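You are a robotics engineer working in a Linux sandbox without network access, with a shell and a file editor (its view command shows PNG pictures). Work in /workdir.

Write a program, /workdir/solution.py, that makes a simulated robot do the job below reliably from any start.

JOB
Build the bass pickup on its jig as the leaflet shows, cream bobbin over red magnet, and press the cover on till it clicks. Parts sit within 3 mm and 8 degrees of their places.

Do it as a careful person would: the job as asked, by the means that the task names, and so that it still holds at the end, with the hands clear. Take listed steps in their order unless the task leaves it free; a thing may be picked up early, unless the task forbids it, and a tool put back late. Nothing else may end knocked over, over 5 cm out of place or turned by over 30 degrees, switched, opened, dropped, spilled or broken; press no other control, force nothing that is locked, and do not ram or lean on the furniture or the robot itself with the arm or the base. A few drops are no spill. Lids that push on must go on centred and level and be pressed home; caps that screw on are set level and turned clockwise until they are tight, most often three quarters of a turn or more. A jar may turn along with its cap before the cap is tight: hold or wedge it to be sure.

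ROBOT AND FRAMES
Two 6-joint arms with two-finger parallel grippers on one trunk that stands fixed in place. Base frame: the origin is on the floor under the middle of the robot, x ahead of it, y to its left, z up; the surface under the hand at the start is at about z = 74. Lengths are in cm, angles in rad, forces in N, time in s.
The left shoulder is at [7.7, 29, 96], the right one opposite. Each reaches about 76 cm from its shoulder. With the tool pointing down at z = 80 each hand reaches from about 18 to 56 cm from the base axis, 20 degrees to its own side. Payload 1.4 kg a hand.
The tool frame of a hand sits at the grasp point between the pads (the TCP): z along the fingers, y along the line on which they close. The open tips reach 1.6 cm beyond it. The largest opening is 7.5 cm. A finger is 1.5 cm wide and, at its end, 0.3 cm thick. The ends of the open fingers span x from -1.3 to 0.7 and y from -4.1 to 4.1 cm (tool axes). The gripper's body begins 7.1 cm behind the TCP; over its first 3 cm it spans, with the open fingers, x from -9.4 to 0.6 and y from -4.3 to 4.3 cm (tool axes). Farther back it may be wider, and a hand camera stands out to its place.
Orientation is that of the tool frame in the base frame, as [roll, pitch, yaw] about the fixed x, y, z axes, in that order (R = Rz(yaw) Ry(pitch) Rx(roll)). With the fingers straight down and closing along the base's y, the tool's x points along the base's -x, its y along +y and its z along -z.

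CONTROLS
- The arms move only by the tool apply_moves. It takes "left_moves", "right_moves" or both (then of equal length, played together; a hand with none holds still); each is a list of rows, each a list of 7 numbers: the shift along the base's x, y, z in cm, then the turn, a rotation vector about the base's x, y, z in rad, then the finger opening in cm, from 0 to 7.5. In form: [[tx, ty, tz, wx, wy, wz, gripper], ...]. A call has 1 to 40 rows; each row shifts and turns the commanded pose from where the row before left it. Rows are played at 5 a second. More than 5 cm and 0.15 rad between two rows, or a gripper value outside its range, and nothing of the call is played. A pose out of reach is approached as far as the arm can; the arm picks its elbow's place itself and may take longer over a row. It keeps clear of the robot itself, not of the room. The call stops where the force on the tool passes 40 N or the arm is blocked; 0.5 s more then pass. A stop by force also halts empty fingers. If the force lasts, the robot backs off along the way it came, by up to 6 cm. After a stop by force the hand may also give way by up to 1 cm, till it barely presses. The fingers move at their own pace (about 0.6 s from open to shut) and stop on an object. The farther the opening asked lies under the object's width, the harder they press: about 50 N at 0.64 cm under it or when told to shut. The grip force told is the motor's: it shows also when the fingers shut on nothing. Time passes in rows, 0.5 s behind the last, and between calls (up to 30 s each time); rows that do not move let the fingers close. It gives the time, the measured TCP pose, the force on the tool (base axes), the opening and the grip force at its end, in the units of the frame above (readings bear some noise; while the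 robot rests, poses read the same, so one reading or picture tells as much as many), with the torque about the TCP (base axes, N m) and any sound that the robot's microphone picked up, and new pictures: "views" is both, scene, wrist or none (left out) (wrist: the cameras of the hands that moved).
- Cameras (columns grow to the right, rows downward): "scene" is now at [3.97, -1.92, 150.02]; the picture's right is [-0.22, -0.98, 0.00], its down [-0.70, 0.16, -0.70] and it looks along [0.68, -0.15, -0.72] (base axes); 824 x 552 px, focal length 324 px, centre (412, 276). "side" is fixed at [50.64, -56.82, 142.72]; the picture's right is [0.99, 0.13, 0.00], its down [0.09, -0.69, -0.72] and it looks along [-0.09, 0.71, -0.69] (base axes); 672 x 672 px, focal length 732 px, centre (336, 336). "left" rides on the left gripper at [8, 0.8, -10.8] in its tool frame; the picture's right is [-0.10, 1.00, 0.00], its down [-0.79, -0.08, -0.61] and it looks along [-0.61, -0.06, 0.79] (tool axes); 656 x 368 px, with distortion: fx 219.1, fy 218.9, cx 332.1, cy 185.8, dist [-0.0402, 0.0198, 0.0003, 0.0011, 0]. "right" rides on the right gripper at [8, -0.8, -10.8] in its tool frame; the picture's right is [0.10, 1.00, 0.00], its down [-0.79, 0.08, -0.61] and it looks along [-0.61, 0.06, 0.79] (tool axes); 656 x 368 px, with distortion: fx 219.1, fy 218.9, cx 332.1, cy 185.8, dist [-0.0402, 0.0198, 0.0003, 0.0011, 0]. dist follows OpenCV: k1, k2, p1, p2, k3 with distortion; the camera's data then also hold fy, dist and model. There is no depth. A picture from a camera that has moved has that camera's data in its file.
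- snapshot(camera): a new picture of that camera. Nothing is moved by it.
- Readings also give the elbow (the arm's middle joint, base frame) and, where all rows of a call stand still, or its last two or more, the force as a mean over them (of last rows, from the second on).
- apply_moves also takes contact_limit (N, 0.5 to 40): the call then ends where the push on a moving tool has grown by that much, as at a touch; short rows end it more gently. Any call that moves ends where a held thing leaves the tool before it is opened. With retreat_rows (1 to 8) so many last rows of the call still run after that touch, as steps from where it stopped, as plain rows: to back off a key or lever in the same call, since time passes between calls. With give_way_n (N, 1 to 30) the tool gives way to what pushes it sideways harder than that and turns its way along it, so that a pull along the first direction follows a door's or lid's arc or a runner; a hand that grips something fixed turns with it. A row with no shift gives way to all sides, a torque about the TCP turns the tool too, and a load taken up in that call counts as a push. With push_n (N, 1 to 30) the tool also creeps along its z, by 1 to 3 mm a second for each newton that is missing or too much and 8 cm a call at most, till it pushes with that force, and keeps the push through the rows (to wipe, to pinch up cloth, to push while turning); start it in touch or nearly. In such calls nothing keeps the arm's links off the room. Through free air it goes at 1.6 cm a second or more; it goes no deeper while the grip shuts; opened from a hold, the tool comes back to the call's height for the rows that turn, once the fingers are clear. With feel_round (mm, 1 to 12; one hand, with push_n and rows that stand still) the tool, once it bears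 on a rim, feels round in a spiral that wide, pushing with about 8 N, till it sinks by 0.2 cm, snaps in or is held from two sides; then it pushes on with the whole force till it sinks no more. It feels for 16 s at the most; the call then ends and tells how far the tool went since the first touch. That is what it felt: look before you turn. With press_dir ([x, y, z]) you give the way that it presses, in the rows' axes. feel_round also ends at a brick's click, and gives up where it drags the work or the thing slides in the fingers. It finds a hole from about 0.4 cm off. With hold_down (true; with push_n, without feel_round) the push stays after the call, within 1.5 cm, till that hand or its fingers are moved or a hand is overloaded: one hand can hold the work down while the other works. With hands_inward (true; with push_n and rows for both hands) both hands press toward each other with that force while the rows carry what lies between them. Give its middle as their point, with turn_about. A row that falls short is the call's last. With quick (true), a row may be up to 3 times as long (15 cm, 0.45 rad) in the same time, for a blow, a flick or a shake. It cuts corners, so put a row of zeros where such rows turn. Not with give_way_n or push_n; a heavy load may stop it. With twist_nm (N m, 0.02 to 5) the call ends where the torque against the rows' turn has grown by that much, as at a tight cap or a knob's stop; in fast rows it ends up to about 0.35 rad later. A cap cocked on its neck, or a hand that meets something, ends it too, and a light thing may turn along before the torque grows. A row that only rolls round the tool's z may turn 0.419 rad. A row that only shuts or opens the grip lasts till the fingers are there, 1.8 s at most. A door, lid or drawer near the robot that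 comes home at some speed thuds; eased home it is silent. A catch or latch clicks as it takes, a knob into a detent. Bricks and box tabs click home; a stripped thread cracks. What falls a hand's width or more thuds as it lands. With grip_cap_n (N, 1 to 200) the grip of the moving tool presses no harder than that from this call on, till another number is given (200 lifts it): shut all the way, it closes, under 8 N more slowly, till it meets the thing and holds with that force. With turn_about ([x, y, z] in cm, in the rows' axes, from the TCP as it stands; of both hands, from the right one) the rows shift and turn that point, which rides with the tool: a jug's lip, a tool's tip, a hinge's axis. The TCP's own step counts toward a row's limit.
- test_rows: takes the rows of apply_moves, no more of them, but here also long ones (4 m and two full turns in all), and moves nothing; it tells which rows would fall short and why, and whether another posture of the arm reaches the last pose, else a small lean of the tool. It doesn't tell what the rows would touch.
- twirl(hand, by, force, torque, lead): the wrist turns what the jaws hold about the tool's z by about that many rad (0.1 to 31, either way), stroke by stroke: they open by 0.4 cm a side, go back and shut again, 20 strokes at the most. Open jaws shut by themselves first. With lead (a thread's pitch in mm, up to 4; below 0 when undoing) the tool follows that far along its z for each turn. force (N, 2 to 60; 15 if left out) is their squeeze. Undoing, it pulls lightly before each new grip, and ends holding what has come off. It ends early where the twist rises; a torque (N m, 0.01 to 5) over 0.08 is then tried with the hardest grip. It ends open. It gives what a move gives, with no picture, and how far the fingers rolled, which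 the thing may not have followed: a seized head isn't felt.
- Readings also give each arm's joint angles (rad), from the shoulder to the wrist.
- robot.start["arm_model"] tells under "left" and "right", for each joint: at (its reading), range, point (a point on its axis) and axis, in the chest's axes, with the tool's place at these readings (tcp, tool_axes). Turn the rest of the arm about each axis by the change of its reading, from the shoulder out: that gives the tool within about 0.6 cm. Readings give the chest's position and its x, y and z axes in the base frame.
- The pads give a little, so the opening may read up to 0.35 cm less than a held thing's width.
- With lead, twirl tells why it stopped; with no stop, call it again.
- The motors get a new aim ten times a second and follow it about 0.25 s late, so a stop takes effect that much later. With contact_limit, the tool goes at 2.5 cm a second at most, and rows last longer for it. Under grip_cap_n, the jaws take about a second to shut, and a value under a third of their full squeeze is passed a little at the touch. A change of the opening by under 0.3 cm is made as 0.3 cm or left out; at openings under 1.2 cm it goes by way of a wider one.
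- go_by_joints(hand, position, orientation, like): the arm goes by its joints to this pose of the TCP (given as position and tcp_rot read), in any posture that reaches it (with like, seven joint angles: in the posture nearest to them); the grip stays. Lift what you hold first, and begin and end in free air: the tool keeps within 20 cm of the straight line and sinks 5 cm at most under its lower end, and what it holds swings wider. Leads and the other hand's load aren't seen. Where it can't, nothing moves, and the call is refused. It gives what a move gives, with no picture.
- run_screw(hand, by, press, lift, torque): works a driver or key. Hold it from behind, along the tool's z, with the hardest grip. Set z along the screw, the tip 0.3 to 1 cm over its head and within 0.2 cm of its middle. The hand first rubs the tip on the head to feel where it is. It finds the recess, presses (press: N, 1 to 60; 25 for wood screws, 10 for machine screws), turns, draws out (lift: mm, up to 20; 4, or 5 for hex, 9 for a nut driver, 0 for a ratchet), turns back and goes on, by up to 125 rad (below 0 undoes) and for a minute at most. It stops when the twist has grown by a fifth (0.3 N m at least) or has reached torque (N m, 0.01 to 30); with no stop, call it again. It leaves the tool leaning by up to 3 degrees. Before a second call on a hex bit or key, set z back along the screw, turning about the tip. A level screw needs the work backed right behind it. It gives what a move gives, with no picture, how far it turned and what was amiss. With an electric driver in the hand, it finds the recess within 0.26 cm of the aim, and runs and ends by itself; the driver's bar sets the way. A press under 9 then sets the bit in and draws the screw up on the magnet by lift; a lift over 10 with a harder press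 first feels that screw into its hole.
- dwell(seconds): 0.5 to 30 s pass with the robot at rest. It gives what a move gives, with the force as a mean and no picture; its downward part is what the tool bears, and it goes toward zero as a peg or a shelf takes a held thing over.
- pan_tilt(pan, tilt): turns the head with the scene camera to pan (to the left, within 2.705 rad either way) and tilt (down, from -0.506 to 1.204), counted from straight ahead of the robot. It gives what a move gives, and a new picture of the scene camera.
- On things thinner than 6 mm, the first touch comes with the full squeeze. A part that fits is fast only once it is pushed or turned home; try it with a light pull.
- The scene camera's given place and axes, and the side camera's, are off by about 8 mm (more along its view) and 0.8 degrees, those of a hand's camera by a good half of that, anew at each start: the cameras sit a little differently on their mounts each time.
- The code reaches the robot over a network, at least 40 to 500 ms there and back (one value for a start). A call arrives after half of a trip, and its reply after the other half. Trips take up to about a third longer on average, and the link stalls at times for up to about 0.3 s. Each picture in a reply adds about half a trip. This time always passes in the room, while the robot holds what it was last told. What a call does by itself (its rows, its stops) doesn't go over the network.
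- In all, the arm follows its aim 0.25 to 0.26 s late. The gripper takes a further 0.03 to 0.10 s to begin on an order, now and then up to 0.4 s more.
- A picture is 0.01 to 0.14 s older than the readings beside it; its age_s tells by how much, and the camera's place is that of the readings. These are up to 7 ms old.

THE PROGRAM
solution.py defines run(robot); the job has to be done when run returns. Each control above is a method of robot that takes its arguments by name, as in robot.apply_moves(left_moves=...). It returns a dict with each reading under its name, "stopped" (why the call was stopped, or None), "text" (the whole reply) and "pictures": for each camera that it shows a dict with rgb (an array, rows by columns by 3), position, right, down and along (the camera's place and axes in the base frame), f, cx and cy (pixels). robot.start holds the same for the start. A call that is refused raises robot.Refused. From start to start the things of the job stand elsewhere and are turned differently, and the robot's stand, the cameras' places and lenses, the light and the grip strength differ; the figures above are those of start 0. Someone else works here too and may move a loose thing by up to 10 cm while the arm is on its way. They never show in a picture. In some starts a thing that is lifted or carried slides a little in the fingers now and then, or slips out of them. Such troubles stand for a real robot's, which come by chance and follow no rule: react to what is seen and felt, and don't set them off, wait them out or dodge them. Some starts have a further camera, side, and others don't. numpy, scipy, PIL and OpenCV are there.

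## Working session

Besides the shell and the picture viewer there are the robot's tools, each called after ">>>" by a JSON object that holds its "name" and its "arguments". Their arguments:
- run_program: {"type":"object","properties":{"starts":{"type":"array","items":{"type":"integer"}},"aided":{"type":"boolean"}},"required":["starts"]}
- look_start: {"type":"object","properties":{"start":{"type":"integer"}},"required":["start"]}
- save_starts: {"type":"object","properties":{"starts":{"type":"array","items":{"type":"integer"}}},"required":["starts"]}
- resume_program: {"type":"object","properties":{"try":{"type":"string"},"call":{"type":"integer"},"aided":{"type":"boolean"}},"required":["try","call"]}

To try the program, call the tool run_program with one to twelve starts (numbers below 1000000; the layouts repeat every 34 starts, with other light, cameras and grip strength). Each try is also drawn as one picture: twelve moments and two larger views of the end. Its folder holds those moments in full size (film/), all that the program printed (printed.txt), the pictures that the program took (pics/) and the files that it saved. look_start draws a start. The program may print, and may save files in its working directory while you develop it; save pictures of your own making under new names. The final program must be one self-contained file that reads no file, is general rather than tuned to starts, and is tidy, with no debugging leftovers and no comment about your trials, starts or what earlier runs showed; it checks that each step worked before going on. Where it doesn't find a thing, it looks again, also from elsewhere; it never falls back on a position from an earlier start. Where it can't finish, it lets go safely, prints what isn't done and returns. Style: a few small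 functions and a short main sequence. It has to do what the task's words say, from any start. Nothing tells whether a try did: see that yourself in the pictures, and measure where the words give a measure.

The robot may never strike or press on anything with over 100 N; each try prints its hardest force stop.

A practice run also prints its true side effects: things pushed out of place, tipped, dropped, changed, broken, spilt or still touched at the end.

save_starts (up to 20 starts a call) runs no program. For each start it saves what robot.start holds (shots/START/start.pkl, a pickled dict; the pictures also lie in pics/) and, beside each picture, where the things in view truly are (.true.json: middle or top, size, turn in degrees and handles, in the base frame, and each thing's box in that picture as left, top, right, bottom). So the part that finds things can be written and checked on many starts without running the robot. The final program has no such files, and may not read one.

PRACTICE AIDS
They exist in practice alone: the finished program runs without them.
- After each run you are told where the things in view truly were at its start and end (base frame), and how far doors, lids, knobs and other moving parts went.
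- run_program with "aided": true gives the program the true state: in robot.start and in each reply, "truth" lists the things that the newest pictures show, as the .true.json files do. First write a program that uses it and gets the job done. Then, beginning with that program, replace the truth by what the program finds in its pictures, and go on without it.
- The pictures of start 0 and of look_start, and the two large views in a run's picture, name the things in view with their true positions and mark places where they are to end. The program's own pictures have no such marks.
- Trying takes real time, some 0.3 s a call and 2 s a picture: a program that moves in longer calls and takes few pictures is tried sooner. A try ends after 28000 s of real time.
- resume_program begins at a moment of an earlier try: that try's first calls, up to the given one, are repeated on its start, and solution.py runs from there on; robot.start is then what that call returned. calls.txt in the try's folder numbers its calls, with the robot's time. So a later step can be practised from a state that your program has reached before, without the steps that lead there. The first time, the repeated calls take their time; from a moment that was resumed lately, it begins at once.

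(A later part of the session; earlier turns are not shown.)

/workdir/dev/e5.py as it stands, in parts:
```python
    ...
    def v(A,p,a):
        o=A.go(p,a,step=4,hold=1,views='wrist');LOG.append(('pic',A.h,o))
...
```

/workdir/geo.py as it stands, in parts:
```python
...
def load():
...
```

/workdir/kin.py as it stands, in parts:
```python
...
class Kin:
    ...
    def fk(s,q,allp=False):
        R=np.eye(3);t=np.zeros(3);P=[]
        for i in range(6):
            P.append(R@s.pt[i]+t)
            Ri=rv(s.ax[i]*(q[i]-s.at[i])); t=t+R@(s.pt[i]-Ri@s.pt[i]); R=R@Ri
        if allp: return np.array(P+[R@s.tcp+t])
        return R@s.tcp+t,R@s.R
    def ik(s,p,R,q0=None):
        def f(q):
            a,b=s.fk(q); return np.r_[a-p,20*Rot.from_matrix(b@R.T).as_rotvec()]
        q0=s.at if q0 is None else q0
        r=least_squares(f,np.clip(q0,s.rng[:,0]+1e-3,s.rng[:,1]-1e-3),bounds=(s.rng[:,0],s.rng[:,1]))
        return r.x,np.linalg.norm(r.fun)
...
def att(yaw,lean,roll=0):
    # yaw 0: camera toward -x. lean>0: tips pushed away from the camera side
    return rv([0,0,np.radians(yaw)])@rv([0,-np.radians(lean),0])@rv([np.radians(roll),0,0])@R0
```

View /workdir/m0.png

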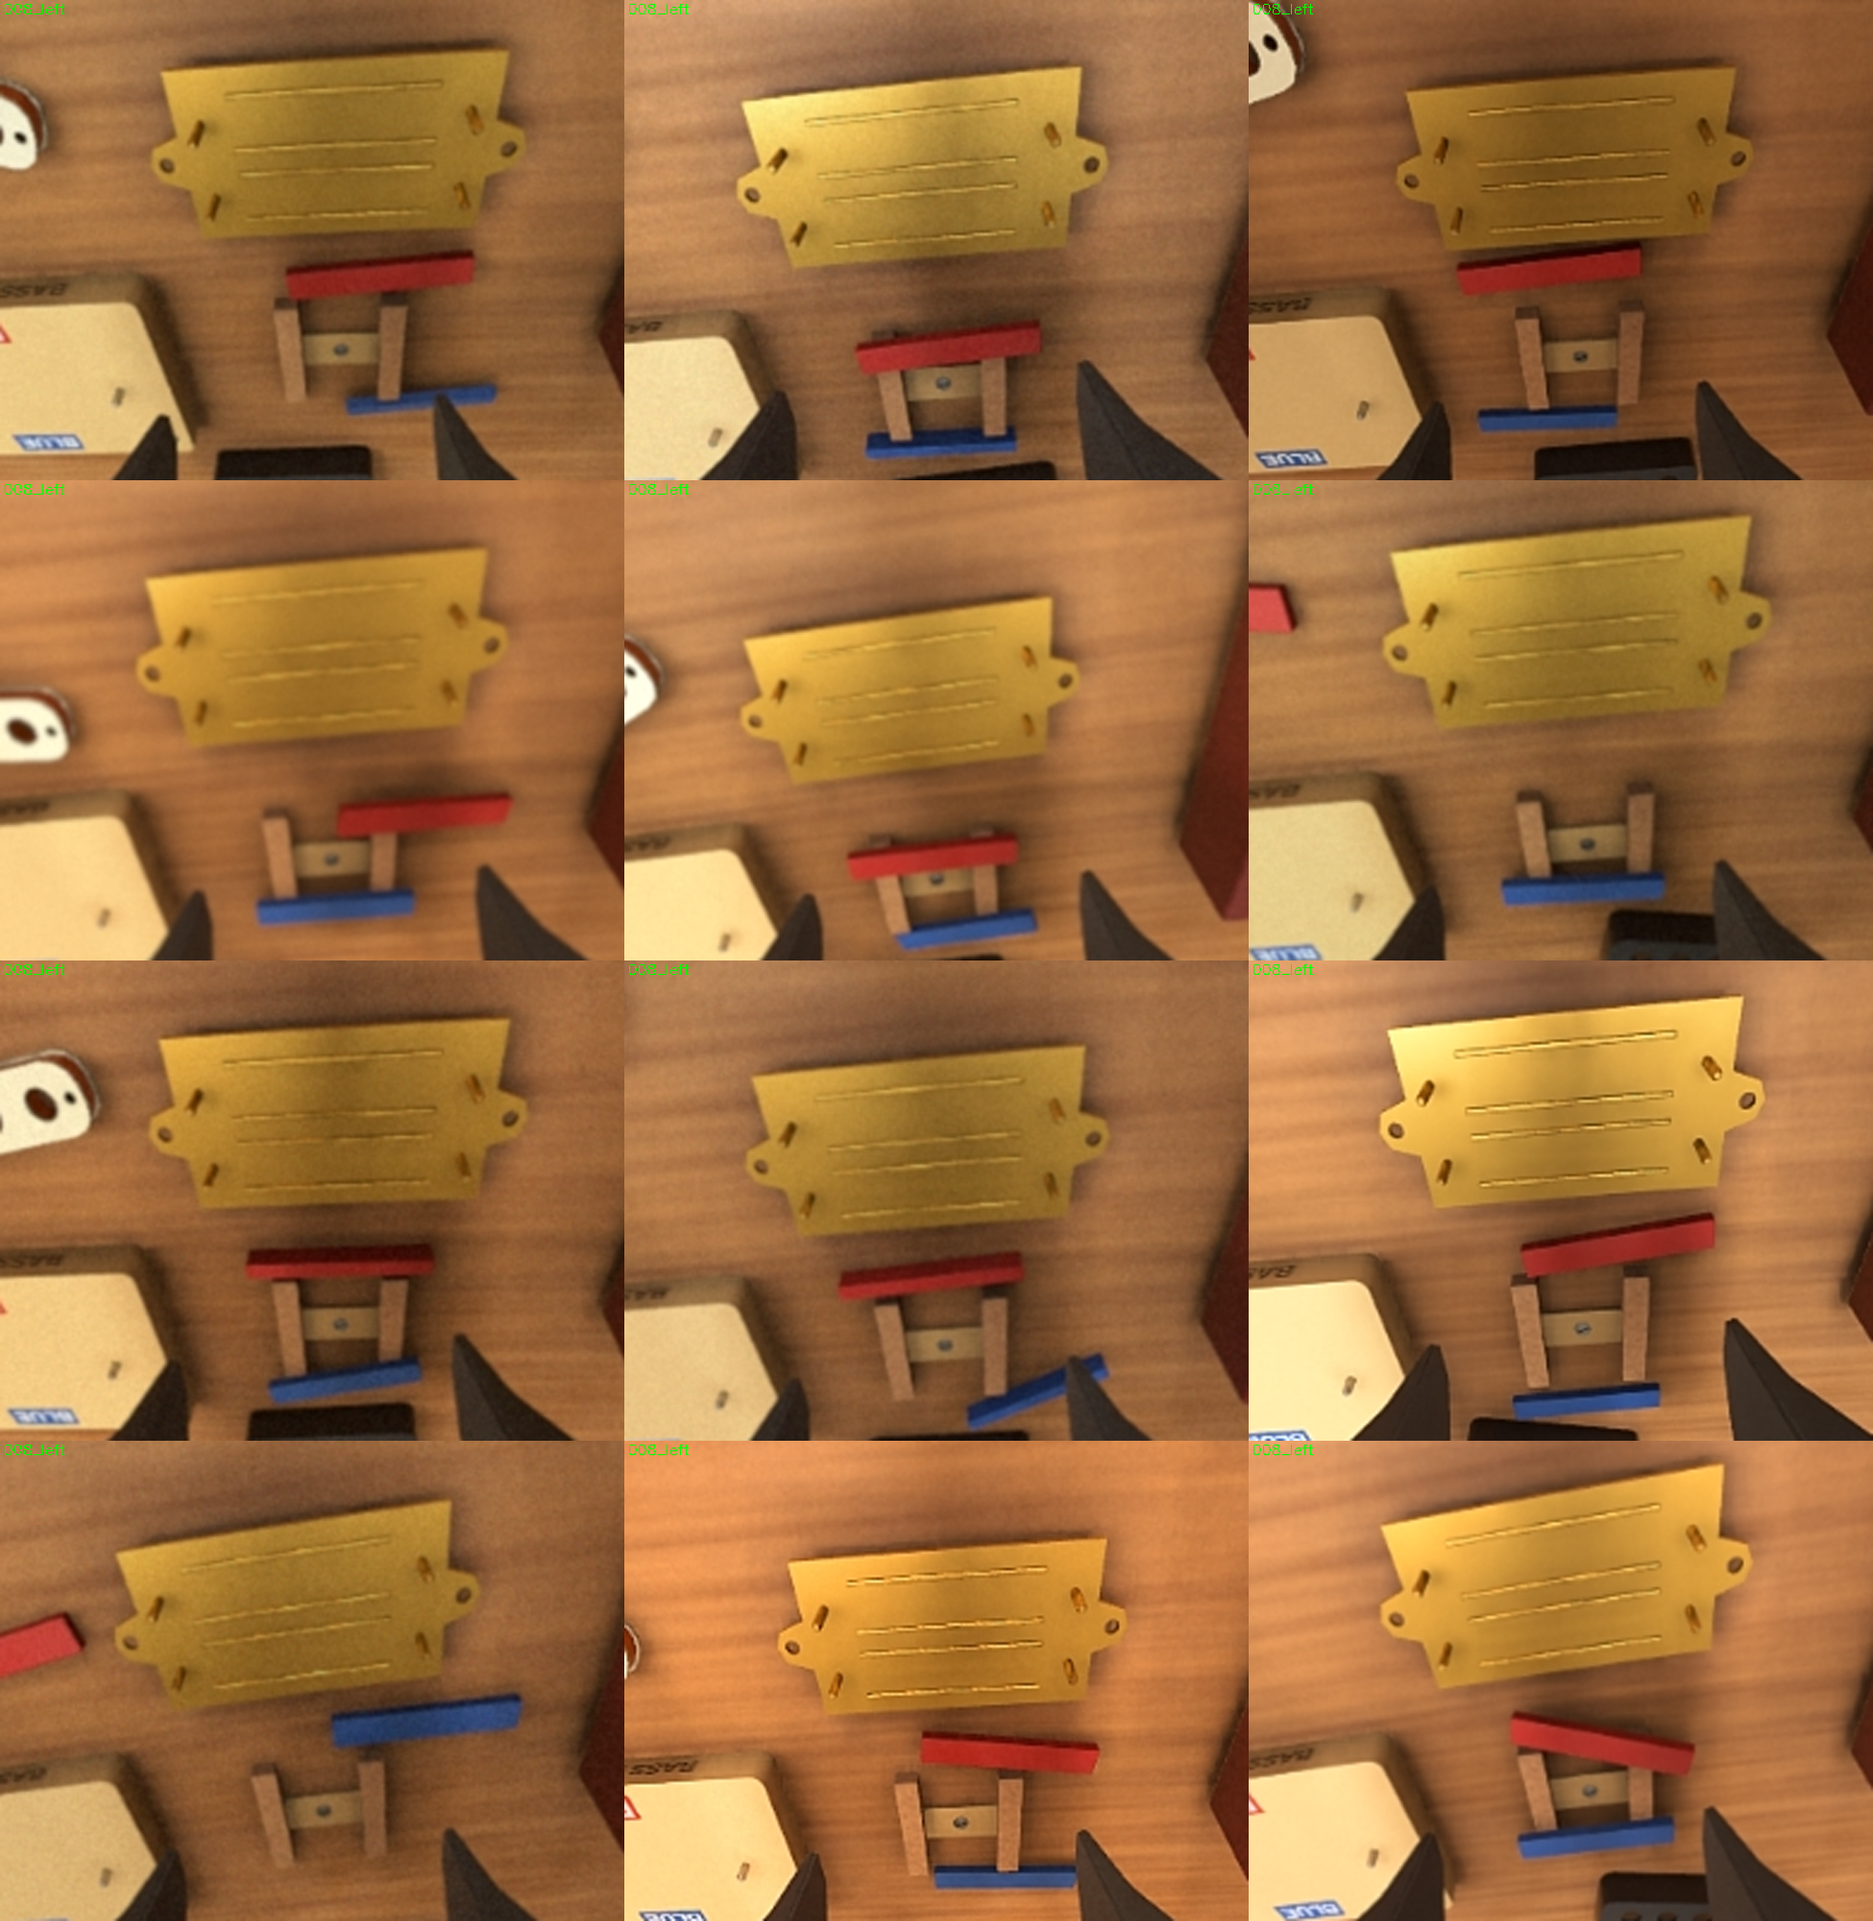

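```bash
cd /workdir && df -h . | tail -1; cat dev/e3.py; head -c 1200 shots/1/pics/000_scene.true.json; echo; python3 - <<'E'
import pickle,numpy as np
from kin import *
np.set_printoptions(precision=3,suppress=True,linewidth=160)
s=pickle.load(open('shots/1/start.pkl','rb'))
k=Kin(s,'left');print(k.at,k.rng,k.pt,k.ax,k.tcp,sep='\n')
print(s.keys())
E
```

```text
/dev/vda        252G  2.3G   79G   3% /
def run(robot):
    L=Arm(robot,'left');K=Kin(robot.start,'left')
    L.go([32,20,102],att(0,10))
    L.go([50,2,88],att(85,-25))
    L.go([53,0,81],att(88,-25),hold=2)
    q0,_=K.ik(L.cp,L.cR,np.array(L.o['left_joint angles'])[[0,1,3,4,5,6]])
    sc=np.array([.4,1,1,1,.6,.6])
    def step(a,hold=0,pic=False):
        p,R=K.fk(q0+a*sc*1e-3)
        rows=[[*map(float,p-L.cp),*map(float,lg(R@L.cR.T)),7.5]]+[[0]*6+[7.5]]*hold
        o=robot.apply_moves(left_moves=rows,**({'views':'wrist'} if pic else {}));L.read(o);L.cp,L.cR=p,R
        q,_=K.ik(L.p,L.R,q0)
        print(o['time'],a,np.round((q-q0)*1e3/sc,1),np.round(np.array(o['left_joint angles'])[[0,1,3,4,5,6]]-q0,4)*1e3/sc)
        LOG.append(('step',a,q,o))
    seq=list(range(0,44,4))+[40]*4+list(range(36,-44,-4))+[-40,-20,-20,-20,-20]+list(range(-16,24,4))
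    for i,a in enumerate(seq): step(a,pic=i%3==0)
    for i in range(4):
        o=robot.dwell(seconds=5);L.read(o);print(o['time'],np.round((K.ik(L.p,L.R,q0)[0]-q0)*1e3/sc,1))
    dump()
{"time_s": 0.0, "things": [{"name": "brass base plate", "centre": [44.0, 14.2, 76.0], "size": [11.4, 5.0, 1.6], "yaw": -90.0, "tilt": 0, "foot_top_z": [75.2, 76.8], "box": [362, 270, 414, 296]}, {"name": "red bar magnet", "centre": [48.9, 18.0, 74.3], "size": [7.2, 1.2, 0.6], "yaw": -83.0, "tilt": 0, "foot_top_z": [74.0, 74.6], "box": [359, 261, 392, 267]}, {"name": "cream bobbin", "centre": [40.3, -1.1, 74.6], "size": [8.6, 2.1, 1.2], "yaw": -67.0, "tilt": 0, "foot_top_z": [74.0, 75.2], "box": [437, 299, 478, 318]}, {"name": "blue bar magnet", "centre": [55.0, 13.8, 75.2], "size": [7.2, 1.2, 0.6], "yaw": -92.0, "tilt": 0, "foot_top_z": [74.9, 75.5], "box": [383, 237, 415, 247]}, {"name": "black bobbin", "centre": [34.2, -2.1, 74.6], "size": [8.6, 2.1, 1.2], "yaw": -94.0, "tilt": 0, "foot_top_z": [74.0, 75.2], "box": [438, 327, 482, 346]}, {"name": "pole piece", "centre": [48.6, -14.1, 75.5], "size": [1.0, 1.0, 1.8], "yaw": -90.0, "tilt": 0, "foot_top_z": [74.6, 76.4]}, {"name": "pole piece", "centre": [48.6, -17.9, 75.5], "size": [1.0, 1.0, 1.8], "yaw": -90.0, "tilt": 0, "foot_top_z": [74.6, 76.4], "box": [539, 278, 545, 285]}, {"name": "pole piece", "centre": [52.2, -14.1, 75.5],
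[-0.513  0.092  1.676  1.374  1.586 -0.511]
[[-2.583  3.019]
 [-1.536  2.059]
 [ 0.035  3.054]
 [-1.536  1.536]
 [ 0.035  3.107]
 [-2.059  2.059]]
[[  6.01  29.99  91.91]
 [  7.75  30.97  96.  ]
 [  9.87  32.16 122.29]
 [ 31.83  44.52 123.36]
 [ 35.26  46.46 115.96]
 [ 31.79  44.57 112.43]]
[[ 0.     0.    -1.   ]
 [-0.491  0.871  0.   ]
 [-0.491  0.871  0.   ]
 [-0.491  0.871  0.   ]
 [ 0.871  0.491 -0.001]
 [ 0.008 -0.013  1.   ]]
[27.28 44.72 99.37]
dict_keys(['stopped', 'text', 'time', 'left_position', 'left_tcp_rot', 'left_wrist_force', 'left_torque', 'left_opening', 'left_grasp_force', 'left_joint angles', 'left_elbow', 'right_position', 'right_tcp_rot', 'right_wrist_force', 'right_torque', 'right_opening', 'right_grasp_force', 'right_joint angles', 'right_elbow', 'chest position', 'chest axes', 'head pan, tilt', 'pictures', 'arm_model'])
```

```bash
cd /workdir && cut -c1-70 runs/006_start1/printed.txt | sed -n 4,60p; cat dev/e4.py; python3 - <<'E'
import pickle,numpy as np
from kin import *
s=pickle.load(open('shots/1/start.pkl','rb'))
for h,yaw in(('left',-90),('right',90)):
  k=Kin(s,h)
  for name,p in dict(jig=(53.5,-1,77.5),blue=(54.6,-1,78),red=(49,15,75.3),bluem=(55,14,76),bluet=(57,18,75.3),plate=(44,14.2,76),bob=(40,0,75.3),bob2=(42,-17,75.3)).items():
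    print(h,name,[l for l in range(-30,60,5) if k.ik(np.array(p),att(yaw,l),np.array([0,1.2,1.5,0,1.5,0]))[1]<.02])
k=Kin(s,'left')
for p in[(61,15,75.6),(62,8,75.6),(63,4,75.6),(66,7,75.6),(67.5,14,75.6)]:
  print(p,[(y,min([l for l in range(0,70,5) if k.ik(np.array(p),att(y,l),np.array([0,1.2,1.5,0,1.5,0]))[1]<.02]+[99])) for y in range(-90,31,10)])
E
```

```text
9.8 0 [-4.9 -9.5 -8.8 22.2 -1.8 -3. ] [ -5.25   -8.9   -10.7    20.8  
11.0 4 [ -3.5  -2.1 -15.5  21.2  -1.6  -1.9] [ -2.75   -1.9   -15.7   
12.1 8 [  1.6   3.  -11.2  20.4  -1.5  -1.5] [  2.25    3.1   -13.7   
13.2 12 [ 0.9  6.3  5.  17.1 -2.9  5.6] [ 2.25   7.1    2.3   20.8   -
14.4 16 [ 8.3  8.4  2.  20.3  2.9  5.8] [ 7.25   9.1    0.3   20.8    
15.5 20 [13.1  9.3  7.4 20.4 10.7 21.7] [14.75  12.1    3.3   21.8   1
16.6 24 [19.2 15.8  4.6 28.4 12.  19.7] [19.75  17.1    2.3   28.8   1
17.8 28 [20.6 17.8 11.  31.8 14.8 22.7] [19.75  19.1    7.3   34.8   1
18.9 32 [26.  24.2 13.2 37.5 15.8 22. ] [24.75  24.1   14.3   35.8   1
20.2 36 [28.  26.1 18.9 39.9 20.3 34.6] [29.75  28.1   14.3   42.8   2
21.4 40 [29.4 27.5 16.5 43.5 22.2 34.1] [29.75  29.1   14.3   44.8   2
22.5 40 [28.9 26.3 18.1 40.4 20.4 35.2] [29.75  28.1   14.3   42.8   2
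23.6 40 [28.9 26.3 18.1 40.4 20.4 35.2] [29.75  28.1   14.3   42.8   2
24.8 40 [28.9 26.3 18.1 40.4 20.4 35.2] [29.75  28.1   14.3   42.8   2
25.9 40 [28.9 26.3 18.1 40.4 20.4 35.2] [29.75  28.1   14.3   42.8   2
27.0 36 [28.5 25.9 18.4 40.5 20.4 34.9] [29.75  28.1   14.3   42.8   2
28.2 32 [28.  25.4 18.6 40.9 20.3 34.6] [29.75  28.1   14.3   42.8   2
29.3 28 [27.6 25.7 16.3 41.8 21.4 31.9] [29.75  28.1   14.3   42.8   2
30.4 24 [25.4 26.6 14.4 37.8 19.6 30.3] [24.75  28.1   14.3   37.8   2
31.7 20 [20.4 25.3 10.5 34.6 18.8 22.9] [19.75  26.1    9.3   34.8   2
32.8 16 [21.8 25.5  9.6 30.5 18.6 22.1] [24.75  26.1    9.3   30.8   2
33.9 12 [15.2 25.5  5.2 32.8 18.2 22.4] [14.75  24.1    7.3   28.8   1
35.2 8 [16.6 25.6  5.6 21.4 18.3 22.2] [14.75  24.1    7.3   20.8   18
36.5 4 [12.5 21.8 -1.9  9.4  8.9 12.5] [12.25  23.1   -4.7   11.8   10
37.6 0 [ 12.1  22.2 -16.6   9.7   8.9  13.6] [ 12.25  23.1  -17.7    9
38.9 -4 [ 10.8  21.4 -15.8  10.    8.7  12.6] [ 12.25   21.1   -15.7  
39.9 -8 [  9.8  17.1 -12.7   5.1   3.6  12.8] [ 12.25   19.1   -17.7  
41.0 -12 [  3.1  19.6 -25.6  10.4   3.3  -4.5] [  2.25   17.1   -20.7 
42.3 -16 [ -3.1  12.2 -17.7   3.2  -8.8  -0.8] [ -2.75   14.1   -18.7 
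43.3 -20 [ -8.8   4.4 -22.7 -10.  -11.2  -1.5] [-10.25    5.1   -25.7 
44.4 -24 [-15.6   3.8 -34.3  -7.3 -13.5 -16.9] [-15.25    5.1   -34.7 
45.7 -28 [-15.1   0.  -33.1 -16.3 -15.9 -14.4] [-15.25    2.1   -36.7 
46.8 -32 [-17.7  -8.5 -35.  -16.6 -15.5 -15.8] [-17.75   -6.9   -36.7 
47.9 -36 [-23.1 -22.1 -28.8 -31.9 -22.3 -26.1] [-22.75 -20.9  -31.7  -
49.2 -40 [-31.  -24.7 -43.6 -28.7 -31.3 -26.8] [-32.75  -22.9   -46.7 
50.3 -40 [-31.1 -21.7 -49.2 -24.  -32.5 -28.3] [-32.75  -22.9   -46.7 
51.4 -20 [-21.7 -21.  -37.6 -11.6 -22.7 -17.9] [-17.75  -20.9   -38.7 
52.6 -20 [-20.1 -20.7 -36.5 -11.6 -20.  -18.2] [-17.75 -20.9  -36.7  -
53.7 -20 [-20.1 -20.5 -36.3 -11.8 -20.  -18.2] [-17.75 -20.9  -36.7  -
54.8 -20 [-19.9 -21.1 -35.3 -12.4 -20.  -18.1] [-17.75 -18.9  -36.7  -
56.0 -16 [-15.5 -20.2 -28.9 -10.6 -15.9 -17.8] [-15.25  -18.9   -31.7 
57.1 -12 [-15.7 -18.1 -30.2  -7.9 -16.1 -20.4] [-15.25  -18.9   -29.7 
58.2 -8 [-14.8 -14.4 -33.    2.9 -15.2 -17.6] [-15.25  -13.9   -32.7  
59.5 -4 [-12.4 -13.2 -26.5   1.   -9.   -7. ] [-10.25  -11.9   -29.7  
60.5 0 [ -8.   -5.3 -15.1  10.7  -6.1  -6.3] [-10.25   -3.9   -17.7   
61.6 4 [ -6.   -1.1 -20.3  16.8  -7.4  -8.5] [ -5.25   -1.9   -18.7   
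62.9 8 [ 1.7 -0.1 -2.1 10.4  0.8 11.8] [  2.25    3.1   -10.7    15.8 
64.0 12 [ 0.7  3.3 -1.3 15.4 -1.3  8.2] [ 2.25   5.1   -4.7   16.8   -
65.1 16 [13.   6.9 -1.5 18.1 11.  10.4] [12.25   9.1   -3.7   20.8   1
66.5 20 [17.4 10.4 14.8 21.9 16.6 22.9] [14.75  12.1   12.3   23.8   1
72.4 [18.4 11.6 11.6 23.7 16.7 23.6]
78.2 [19.  13.6  8.1 26.  16.4 20.5]
84.1 [19.4 14.1  8.  25.5 16.4 20.8]
90.0 [20.3 14.6  7.4 25.4 16.5 21.5]
def run(robot):
    L=Arm(robot,'left');K=Kin(robot.start,'left');rng=np.random.default_rng(0)
    L.go([32,20,102],att(0,10))
    L.go([50,2,88],att(85,-25))
    L.go([53,0,81],att(88,-25),hold=2)
    q0,_=K.ik(L.cp,L.cR,np.array(L.o['left_joint angles'])[[0,1,3,4,5,6]]);P0,RR=L.cp.copy(),L.cR.copy()
    def play(qs,**kw):
        rows=[]
        for q in qs:
            p,R=K.fk(q);rows.append([*map(float,p-L.cp),*map(float,lg(R@L.cR.T)),7.5]);L.cp,L.cR=p,R
        o=robot.apply_moves(left_moves=rows,**kw);L.read(o);return o
    up=K.ik(P0+[0,0,1.5],RR,q0)[0]-q0;print('up',up*1e3)
    db=np.array([5,20,15,15,7,7])*1e-3
    sgn=np.array([1,-1,1,-1,1,1.])
    off=np.array([.012,-.05,.04,-.04,.02,.02])
    def lin(a,b,n):return [a+(b-a)*(i+1)/n for i in range(n)]
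    tests={
     'up3':lambda q:[q+up]*3+lin(q+up,q,3),
     'up8':lambda q:[q+up]*3+lin(q+up,q,8),
     'all1':lambda q:[q+off]*3+lin(q+off,q,1),
     'all3':lambda q:[q+off]*3+lin(q+off,q,3),
     'all8':lambda q:[q+off]*3+lin(q+off,q,8),
     'ease':lambda q:[q+off]*3+[q+off*.6**k for k in range(1,9)]+[q],
     'dith':lambda q:[q+db*sgn*(-1)**k*1.6*(1-k/16) for k in range(17)],
     'dith2':lambda q:[q+db*sgn*(-1)**(k//2)*1.5*(1-(k//2)/12) for k in range(25)],
     'dith3':lambda q:[q+db*sgn*(-1)**k*1.0*(1-k/10) for k in range(11)],
    }
    for name,f in tests.items():
        E=[];Q=[]
        for i in range(10):
            p=P0+rng.uniform(-.25,.25,3);R=rv([0,0,rng.uniform(-.01,.01)])@RR;q=K.ik(p,R,q0)[0]
            o=play(f(q));E.append(L.p-p);Q.append(np.array(o['left_joint angles'])[[0,1,3,4,5,6]]-q)
        print(name,'mean',np.mean(E[1:],0),'sd',np.std(E[1:],0),'q',np.round(np.mean(Q[1:],0)*1e3,1),np.round(np.std(Q[1:],0)*1e3,1))
left jig [30, 35, 40, 45, 50, 55]
left blue [35, 40, 45, 50, 55]
left red [-30, -25, -20, -15, -10, -5, 0, 5, 10, 15, 20, 25, 30, 35, 40, 45, 50, 55]
left bluem [0, 5, 10, 15, 20, 25, 30, 35, 40, 45, 50, 55]
left bluet [5, 10, 15, 20, 25, 30, 35, 40, 45, 50, 55]
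left plate [-30, -25, -20, -15, -10, -5, 0, 5, 10, 15, 20, 25, 30, 35, 40, 45, 50, 55]
left bob [-15, -10, -5, 0, 5, 10, 15, 20, 25, 30, 35, 40, 45, 50, 55]
left bob2 [30, 35, 40, 45, 50, 55]
right jig [25, 30, 35, 40, 45, 50, 55]
right blue [30, 35, 40, 45, 50, 55]
right red [40, 45, 50, 55]
right bluem []
right bluet []
right plate [30, 35, 40, 45, 50, 55]
right bob [-15, -10, -5, 0, 5, 10, 15, 20, 25, 30, 35, 40, 45, 50, 55]
right bob2 [-30, -25, -20, -15, -10, -5, 0, 5, 10, 15, 20, 25, 30, 35, 40, 45, 50, 55]
(61, 15, 75.6) [(-90, 99), (-80, 35), (-70, 25), (-60, 25), (-50, 25), (-40, 20), (-30, 20), (-20, 20), (-10, 20), (0, 20), (10, 20), (20, 25), (30, 25)]
(62, 8, 75.6) [(-90, 99), (-80, 45), (-70, 35), (-60, 35), (-50, 30), (-40, 30), (-30, 30), (-20, 30), (-10, 30), (0, 30), (10, 30), (20, 35), (30, 40)]
(63, 4, 75.6) [(-90, 99), (-80, 55), (-70, 45), (-60, 40), (-50, 35), (-40, 35), (-30, 35), (-20, 35), (-10, 35), (0, 35), (10, 40), (20, 45), (30, 55)]
(66, 7, 75.6) [(-90, 99), (-80, 99), (-70, 55), (-60, 45), (-50, 45), (-40, 40), (-30, 40), (-20, 40), (-10, 40), (0, 40), (10, 45), (20, 50), (30, 55)]
(67.5, 14, 75.6) [(-90, 99), (-80, 99), (-70, 60), (-60, 50), (-50, 45), (-40, 40), (-30, 40), (-20, 35), (-10, 35), (0, 40), (10, 40), (20, 40), (30, 50)]
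```

```bash
cd /workdir && python3 - <<'E'
import pickle,numpy as np
from kin import *
np.set_printoptions(precision=3,suppress=True,linewidth=160)
s=pickle.load(open('shots/1/start.pkl','rb'))
for run,hands in (('runs/004_start1',0),('runs/005_start1',0)):
  L=pickle.load(open(run+'/log.pkl','rb'))
  for h in('left','right'):
    k=Kin(s,h);A=[];B=[]
    for e in L:
      if e[0]=='move' and e[1]==h:
        o=e[4];q=np.array(o[h+'_joint angles'])[[0,1,3,4,5,6]]
        p,R=k.fk(q);J=np.zeros((6,6))
        for i in range(6):
            p2,R2=k.fk(q+np.eye(6)[i]*1e-5);J[:3,i]=(p2-p)/1e-5/100;J[3:,i]=Rot.from_matrix(R2@R.T).as_rotvec()/1e-5
        Rr=Rot.from_euler('xyz',o[h+'_tcp_rot']).as_matrix()
        d=np.linalg.solve(J,np.r_[(np.array(o[h+'_position'])-e[2])/100,Rot.from_matrix(Rr@e[3].T).as_rotvec()])
        tau=J.T@np.r_[o[h+'_wrist_force'],o[h+'_torque']]
        print(h[0],d*1e3,tau)
print(o['text'])
E
ls runs/005_start1/film
```

```text
l [-4.137 -5.628  2.854 11.044 -5.25  -3.036] [ 0.107  0.428  1.016  0.539 -0.061 -0.092]
l [  0.245 -13.204  12.456  -8.197   9.759  -5.656] [-0.139  0.602  1.524  1.223  0.099 -0.12 ]
l [ -2.154 -14.397  -8.237  -7.409   9.825   0.997] [-0.309 -0.195  0.075  0.214  0.167 -0.027]
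l [  2.37  -13.959  -2.25    5.796  -1.95    5.958] [ 0.255 -0.17   0.643  0.767 -0.119 -0.056]
l [-3.498 16.954  0.77  -1.61  -5.935  6.746] [-0.197 -0.104 -0.976 -0.759  0.036  0.033]
l [  8.358 -10.685   4.994  -8.402   8.499  12.323] [ 0.645  0.322  1.065  0.895 -0.192  0.007]
l [ -2.244 -12.654   4.315  14.931  -3.414   6.318] [-0.228  0.534  1.36   1.06   0.06  -0.061]
l [-3.12  22.654 13.721 -9.258 -4.529 -2.685] [-0.108  0.936  0.636  0.204 -0.017 -0.034]
l [  6.12  -18.118  19.088 -21.432  -5.674   9.829] [-0.039  0.575  1.384  1.174  0.105 -0.031]
l [  0.595  25.903 -18.895  10.325   1.626   8.476] [-0.131 -1.004 -1.729 -1.325 -0.067  0.091]
l [  9.556   3.544 -27.187   4.287   7.56    1.039] [ 0.389 -0.566 -0.886 -0.845 -0.09   0.058]
l [  5.303  17.586 -25.312  12.856   6.163  -6.746] [ 0.476  0.355  0.534  0.378 -0.037 -0.105]
l [  1.739 -14.963  -5.691  10.926   5.276  -7.555] [ 1.114  0.296  0.915  0.777 -0.258 -0.223]
l [  2.798 -13.216 -15.671  17.91    5.851  -4.299] [ 0.543 -0.077  0.549  0.608 -0.199 -0.107]
l [  3.129 -12.656  -7.901  11.041   6.396  -2.747] [ 0.286 -0.132 -0.062  0.011 -0.113  0.013]
l [  2.707 -12.486  -5.419   9.495   6.017   0.972] [-0.305 -0.243 -0.21  -0.078  0.056  0.066]
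l [  6.87   25.422 -21.669  19.187   5.024   9.844] [-0.813  0.054 -1.177 -0.955  0.258  0.279]
l [-4.121 15.433  1.18  -2.836 -7.563 -9.442] [-0.209  0.595  0.67   0.286  0.124 -0.029]
l [  4.044 -12.558  -9.331  15.404  -7.191   5.912] [ 0.356  0.04   0.071  0.084 -0.181  0.043]
l [ -4.749  18.027   3.33   -3.846  -9.    -10.139] [-0.171  0.604  0.635  0.236  0.128 -0.045]
l [  2.566 -12.711  -2.884  17.846   9.785  14.763] [ 0.176  0.203  0.561  0.397  0.001 -0.031]
r [ -3.34  -10.978  17.31    4.698  -8.862  -4.93 ] [-0.155  0.2    0.92   0.746  0.022 -0.047]
r [ -5.048 -11.772  11.61   10.733 -10.274  -8.693] [-0.108  0.187  0.816  0.635 -0.    -0.04 ]
r [  2.883  11.078   2.479 -26.361   8.888   4.327] [ 0.237 -0.152 -0.899 -0.764 -0.094  0.053]
l [-2.682 -6.524  3.347 11.736 -4.421 -3.737] [ 0.156  0.482  1.191  0.634 -0.051 -0.096]
l [ -4.174 -15.724  17.572   2.497  -7.023  -1.318] [-0.31   0.163  0.944  0.757  0.103 -0.101]
l [  4.488 -13.067 -11.957  14.202  -9.288   7.287] [ 0.401 -0.232 -0.15  -0.027 -0.148  0.051]
l [ -3.29  -10.047 -12.17    6.173  -4.398  -4.29 ] [ 0.178 -0.529 -0.357 -0.102 -0.024  0.011]
l [ -3.707  17.29   19.28  -19.383   8.218   7.792] [-0.205  0.674  0.904  0.428  0.076 -0.038]
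l [ -2.634 -19.118   9.94   14.032  -6.092  -4.95 ] [ 0.203 -0.318  0.086  0.151 -0.049 -0.02 ]
l [  4.215  14.569  16.577 -18.533   8.412   7.232] [ 0.094  1.022  0.886  0.346 -0.092  0.032]
l [  4.453 -22.164  15.75   -0.288   9.305   8.889] [-0.054  0.207  0.799  0.642  0.105 -0.044]
l [ 2.985  5.835 -7.775 10.26   9.785  6.912] [ 0.024 -0.436 -0.73  -0.464 -0.028  0.058]
l [  8.337  20.61  -14.475   2.374  -1.895  -2.865] [ 0.345 -0.29  -0.949 -0.645 -0.162  0.055]
l [  8.771 -18.251   9.944 -13.477   9.182  10.017] [ 0.616  0.342  0.922  0.653 -0.116 -0.002]
l [  7.382   6.024 -19.034 -32.864  11.406   7.26 ] [ 0.289 -0.783 -1.486 -0.827 -0.138  0.048]
l [ -0.863  13.066  14.418 -11.937  10.102  -3.736] [-0.085  0.875  0.865  0.378  0.036 -0.043]
l [  4.116  21.698 -11.089  15.142  12.76   -1.548] [-0.606 -0.514 -1.34  -1.047  0.12   0.197]
l [ -4.369  -9.935 -12.161  32.608  -4.867 -11.03 ] [ 0.035  0.318  0.757  0.603 -0.033 -0.12 ]
l [ 3.658 21.302  8.746 -6.45  -7.183  4.238] [-0.515  0.671  0.103 -0.245  0.24   0.067]
l [  6.064 -25.406  13.499 -15.342   7.364   9.475] [ 0.658  0.481  1.01   0.901 -0.124 -0.142]
l [ -1.91   17.535 -13.871  20.726   0.098  -6.092] [-0.61   0.198 -0.348 -0.332  0.278  0.068]
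l [ -0.785 -19.975  -7.3    13.147   5.359  -4.316] [-0.019 -0.55  -0.19   0.055 -0.147  0.023]
l [ -0.952 -14.238   1.929  -2.526   7.023   9.642] [ 0.408  0.103  0.498  0.31  -0.16  -0.063]
l [-1.973 10.244  0.636  9.5   -3.455  5.05 ] [-0.032 -0.266 -0.557 -0.342 -0.026  0.069]
l [ -2.603 -20.034  18.95  -14.772   7.775   6.421] [-0.059 -0.235  0.153  0.286  0.072  0.035]
l [ 5.107 12.128 -9.676 19.91   9.498 -4.364] [-0.337 -0.501 -1.036 -0.517  0.128 -0.06 ]
l [  4.814   5.441  14.064 -10.828  -5.632  -6.068] [ 0.126  0.347  0.487  0.132 -0.109  0.034]
r [ -7.282 -15.805  20.306  10.795  -4.702 -12.939] [-0.131  0.341  1.083  0.801  0.077 -0.106]
r [-34.954 -53.859  63.56   -3.967  -8.39  -28.37 ] [-0.276 -0.12   0.547  0.639  0.135 -0.118]
r [-34.644 -48.154  55.656  -4.834  -5.487 -29.067] [-0.338  0.003  0.401  0.38   0.161 -0.095]
r [-26.345 -48.607  59.763 -27.779  -8.271 -29.875] [-0.071  0.19   0.608  0.444  0.075 -0.082]
r [ -12.115   -8.827   44.854   63.448    1.714 -130.235] [ 0.689 -0.099  1.177  0.458  0.104 -0.884]
r [-15.469 -36.556  38.919   6.083   0.25  -10.315] [ 0.194  0.81   1.837  1.303 -0.091  0.005]
r [-20.543 -33.264  14.106   8.652 -21.965  -5.728] [-0.159 -0.306 -0.319 -0.116  0.033  0.033]
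r [-15.388  -4.706  35.38  -18.98    5.277 -25.138] [-0.051  0.739  1.114  0.622  0.024 -0.095]
r [-15.161 -22.807  11.719  14.534   7.026 -26.331] [ 0.237  0.215  0.198  0.102  0.014 -0.006]
r [-20.663 -41.536  59.431  -3.947 -12.414 -24.489] [ 0.392  0.027  0.899  0.852 -0.221 -0.187]
time: 92.1
left_position: [33.85, 15.92, 91.6]
left_tcp_rot: [-3.137, 0.346, 2.435]
left_wrist_force: [0.8, -0.7, -0.5]
left_torque: [-0.02, 0.0, -0.03]
left_opening: 7.5
left_grasp_force: 0.1
left_joint angles: [0.454, 0.038, 0.0, 2.039, 0.73, 1.48, -0.239]
left_elbow: [8.7, 28.71, 122.42]
right_position: [52.49, -1.16, 80.58]
right_tcp_rot: [-3.134, -0.443, 1.571]
right_wrist_force: [-4.0, -1.7, 1.3]
right_torque: [0.02, 0.04, 0.03]
right_opening: 7.5
right_grasp_force: 0.1
right_joint angles: [0.363, 1.045, 0.0, 1.098, 0.838, 1.155, 1.967]
right_elbow: [29.18, -21.22, 109.21]
right joints allow a turn about the tool's z of: [0.0, -1.047]
chest position: [0.01, -0.01, 96.0]
chest axes: [[1.0, 0.0, 0.0], [0.0, 1.0, 0.0], [0.0, 0.0, 1.0]]
head pan, tilt: [0.152, 1.028]
00_0s.png
01_6s.png
02_19s.png
03_26s.png
04_31s.png
05_42s.png
06_47s.png
07_60s.png
08_67s.png
09_74s.png
10_89s.png
11_93s.png
```

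```bash
cd /workdir && cat runs/008_start0/calls.txt | cut -c1-150 | head -8; cat runs/008_start0/pics/005_left.json; echo; python3 - <<'E'
import pickle,numpy as np
print(pickle.load(open('ba.pkl','rb'))[0] if 1 else 0)
L=pickle.load(open('runs/008_start0/log.pkl','rb'))
for e in L:
    if e[0]=='pic':
        print(e[1],{k:(v if k!='rgb' else v.shape) for k,v in e[2]['pictures'][e[1]].items()});
        if e[1]!='scene':break
E
```

```text
1 1.0 s apply_moves
2 2.8 s apply_moves
3 4.0 s pan_tilt
4 6.0 s apply_moves
5 7.3 s apply_moves
6 10.9 s apply_moves
7 14.5 s apply_moves
8 16.9 s apply_moves
{"position": [37.03, 9.84, 104.64], "right": [0.0948, 0.9955, -0.0004], "down": [0.7538, -0.0716, 0.6533], "along": [0.6503, -0.0623, -0.7571], "f": 219.1, "cx": 332.1, "cy": 185.8, "fy": 218.9, "dist": [-0.0402, 0.0198, 0.0003, 0.0011, 0], "model": "radial", "age_s": 0.029}
{'jL': np.float64(14.989699385116515), 'jW': np.float64(9.59867061365246), 'jr': np.float64(0.5299505922909867), 'jH': np.float64(2.0230098669019947), 'lL': np.float64(3.394780076793654), 'lW': np.float64(1.286163845511315), 'ly': np.float64(3.7210908561253406), 'sx': np.float64(6.6081057802184695), 'sy': np.float64(3.6023782091254786), 'sr': np.float64(0.3530131643990217), 'jp': np.float64(5.202622384878347), 'jpr': np.float64(0.195504444390247), 'jpy': np.float64(-0.0031442209161081924), 'pL': np.float64(9.343197092102768), 'pW': np.float64(5.030223498755801), 'pz': np.float64(1.4761971045576976), 'ph': np.float64(5.2176983424634855), 'phr': np.float64(0.22569927034140438), 'px': np.float64(3.9097893204712535), 'py': np.float64(1.1016109595393526), 'ppr': np.float64(0.150376284314592), 't0': np.float64(0.8145061601325332), 't1': np.float64(0.5125470911945198), 'bL': np.float64(8.60966545486287), 'bW': np.float64(2.1201000315923233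), 'br': np.float64(0.8526971319631697), 'bp': np.float64(1.9508126183727532), 'bhr': np.float64(0.4813086425990112), 'bs': np.float64(3.902618558587724), 'bsr': np.float64(0.16514132293478181), 'bH': np.float64(1.2360812114252862), 'cL': np.float64(9.159773718549197), 'cW': np.float64(4.830347718839331), 'cr': np.float64(0.7733150803704819), 'cp': np.float64(1.9552025614239483), 'cy': np.float64(1.1004091068198518), 'chr': np.float64(0.5267529737912465), 'cH': np.float64(2.0910165462610575), 'tL': np.float64(13.992216063727474), 'tW': np.float64(6.994538006008142), 'tH': np.float64(1.1493247416063717), 'por': np.float64(0.47102520080086224), 'pot': np.float64(0.45493693526718226), 'mL': np.float64(7.183679170389581), 'mW': np.float64(1.1729901778803027)}
scene {'position': array([  2.92,  -0.  , 148.39]), 'right': array([ 1.e-04, -1.e+00,  0.e+00]), 'down': array([-8.419e-01, -1.000e-04, -5.397e-01]), 'along': array([ 5.397e-01,  1.000e-04, -8.419e-01]), 'f': 324.3, 'cx': 412.0, 'cy': 276.0, 'age_s': 0.044, 'rgb': (552, 824, 3)}
left {'position': array([ 37.03,   9.84, 104.64]), 'right': array([ 9.480e-02,  9.955e-01, -4.000e-04]), 'down': array([ 0.7538, -0.0716,  0.6533]), 'along': array([ 0.6503, -0.0623, -0.7571]), 'f': 219.1, 'cx': 332.1, 'cy': 185.8, 'fy': 218.9, 'dist': array([-0.0402,  0.0198,  0.0003,  0.0011,  0.    ]), 'model': 'radial', 'age_s': 0.029, 'rgb': (368, 656, 3)}
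```

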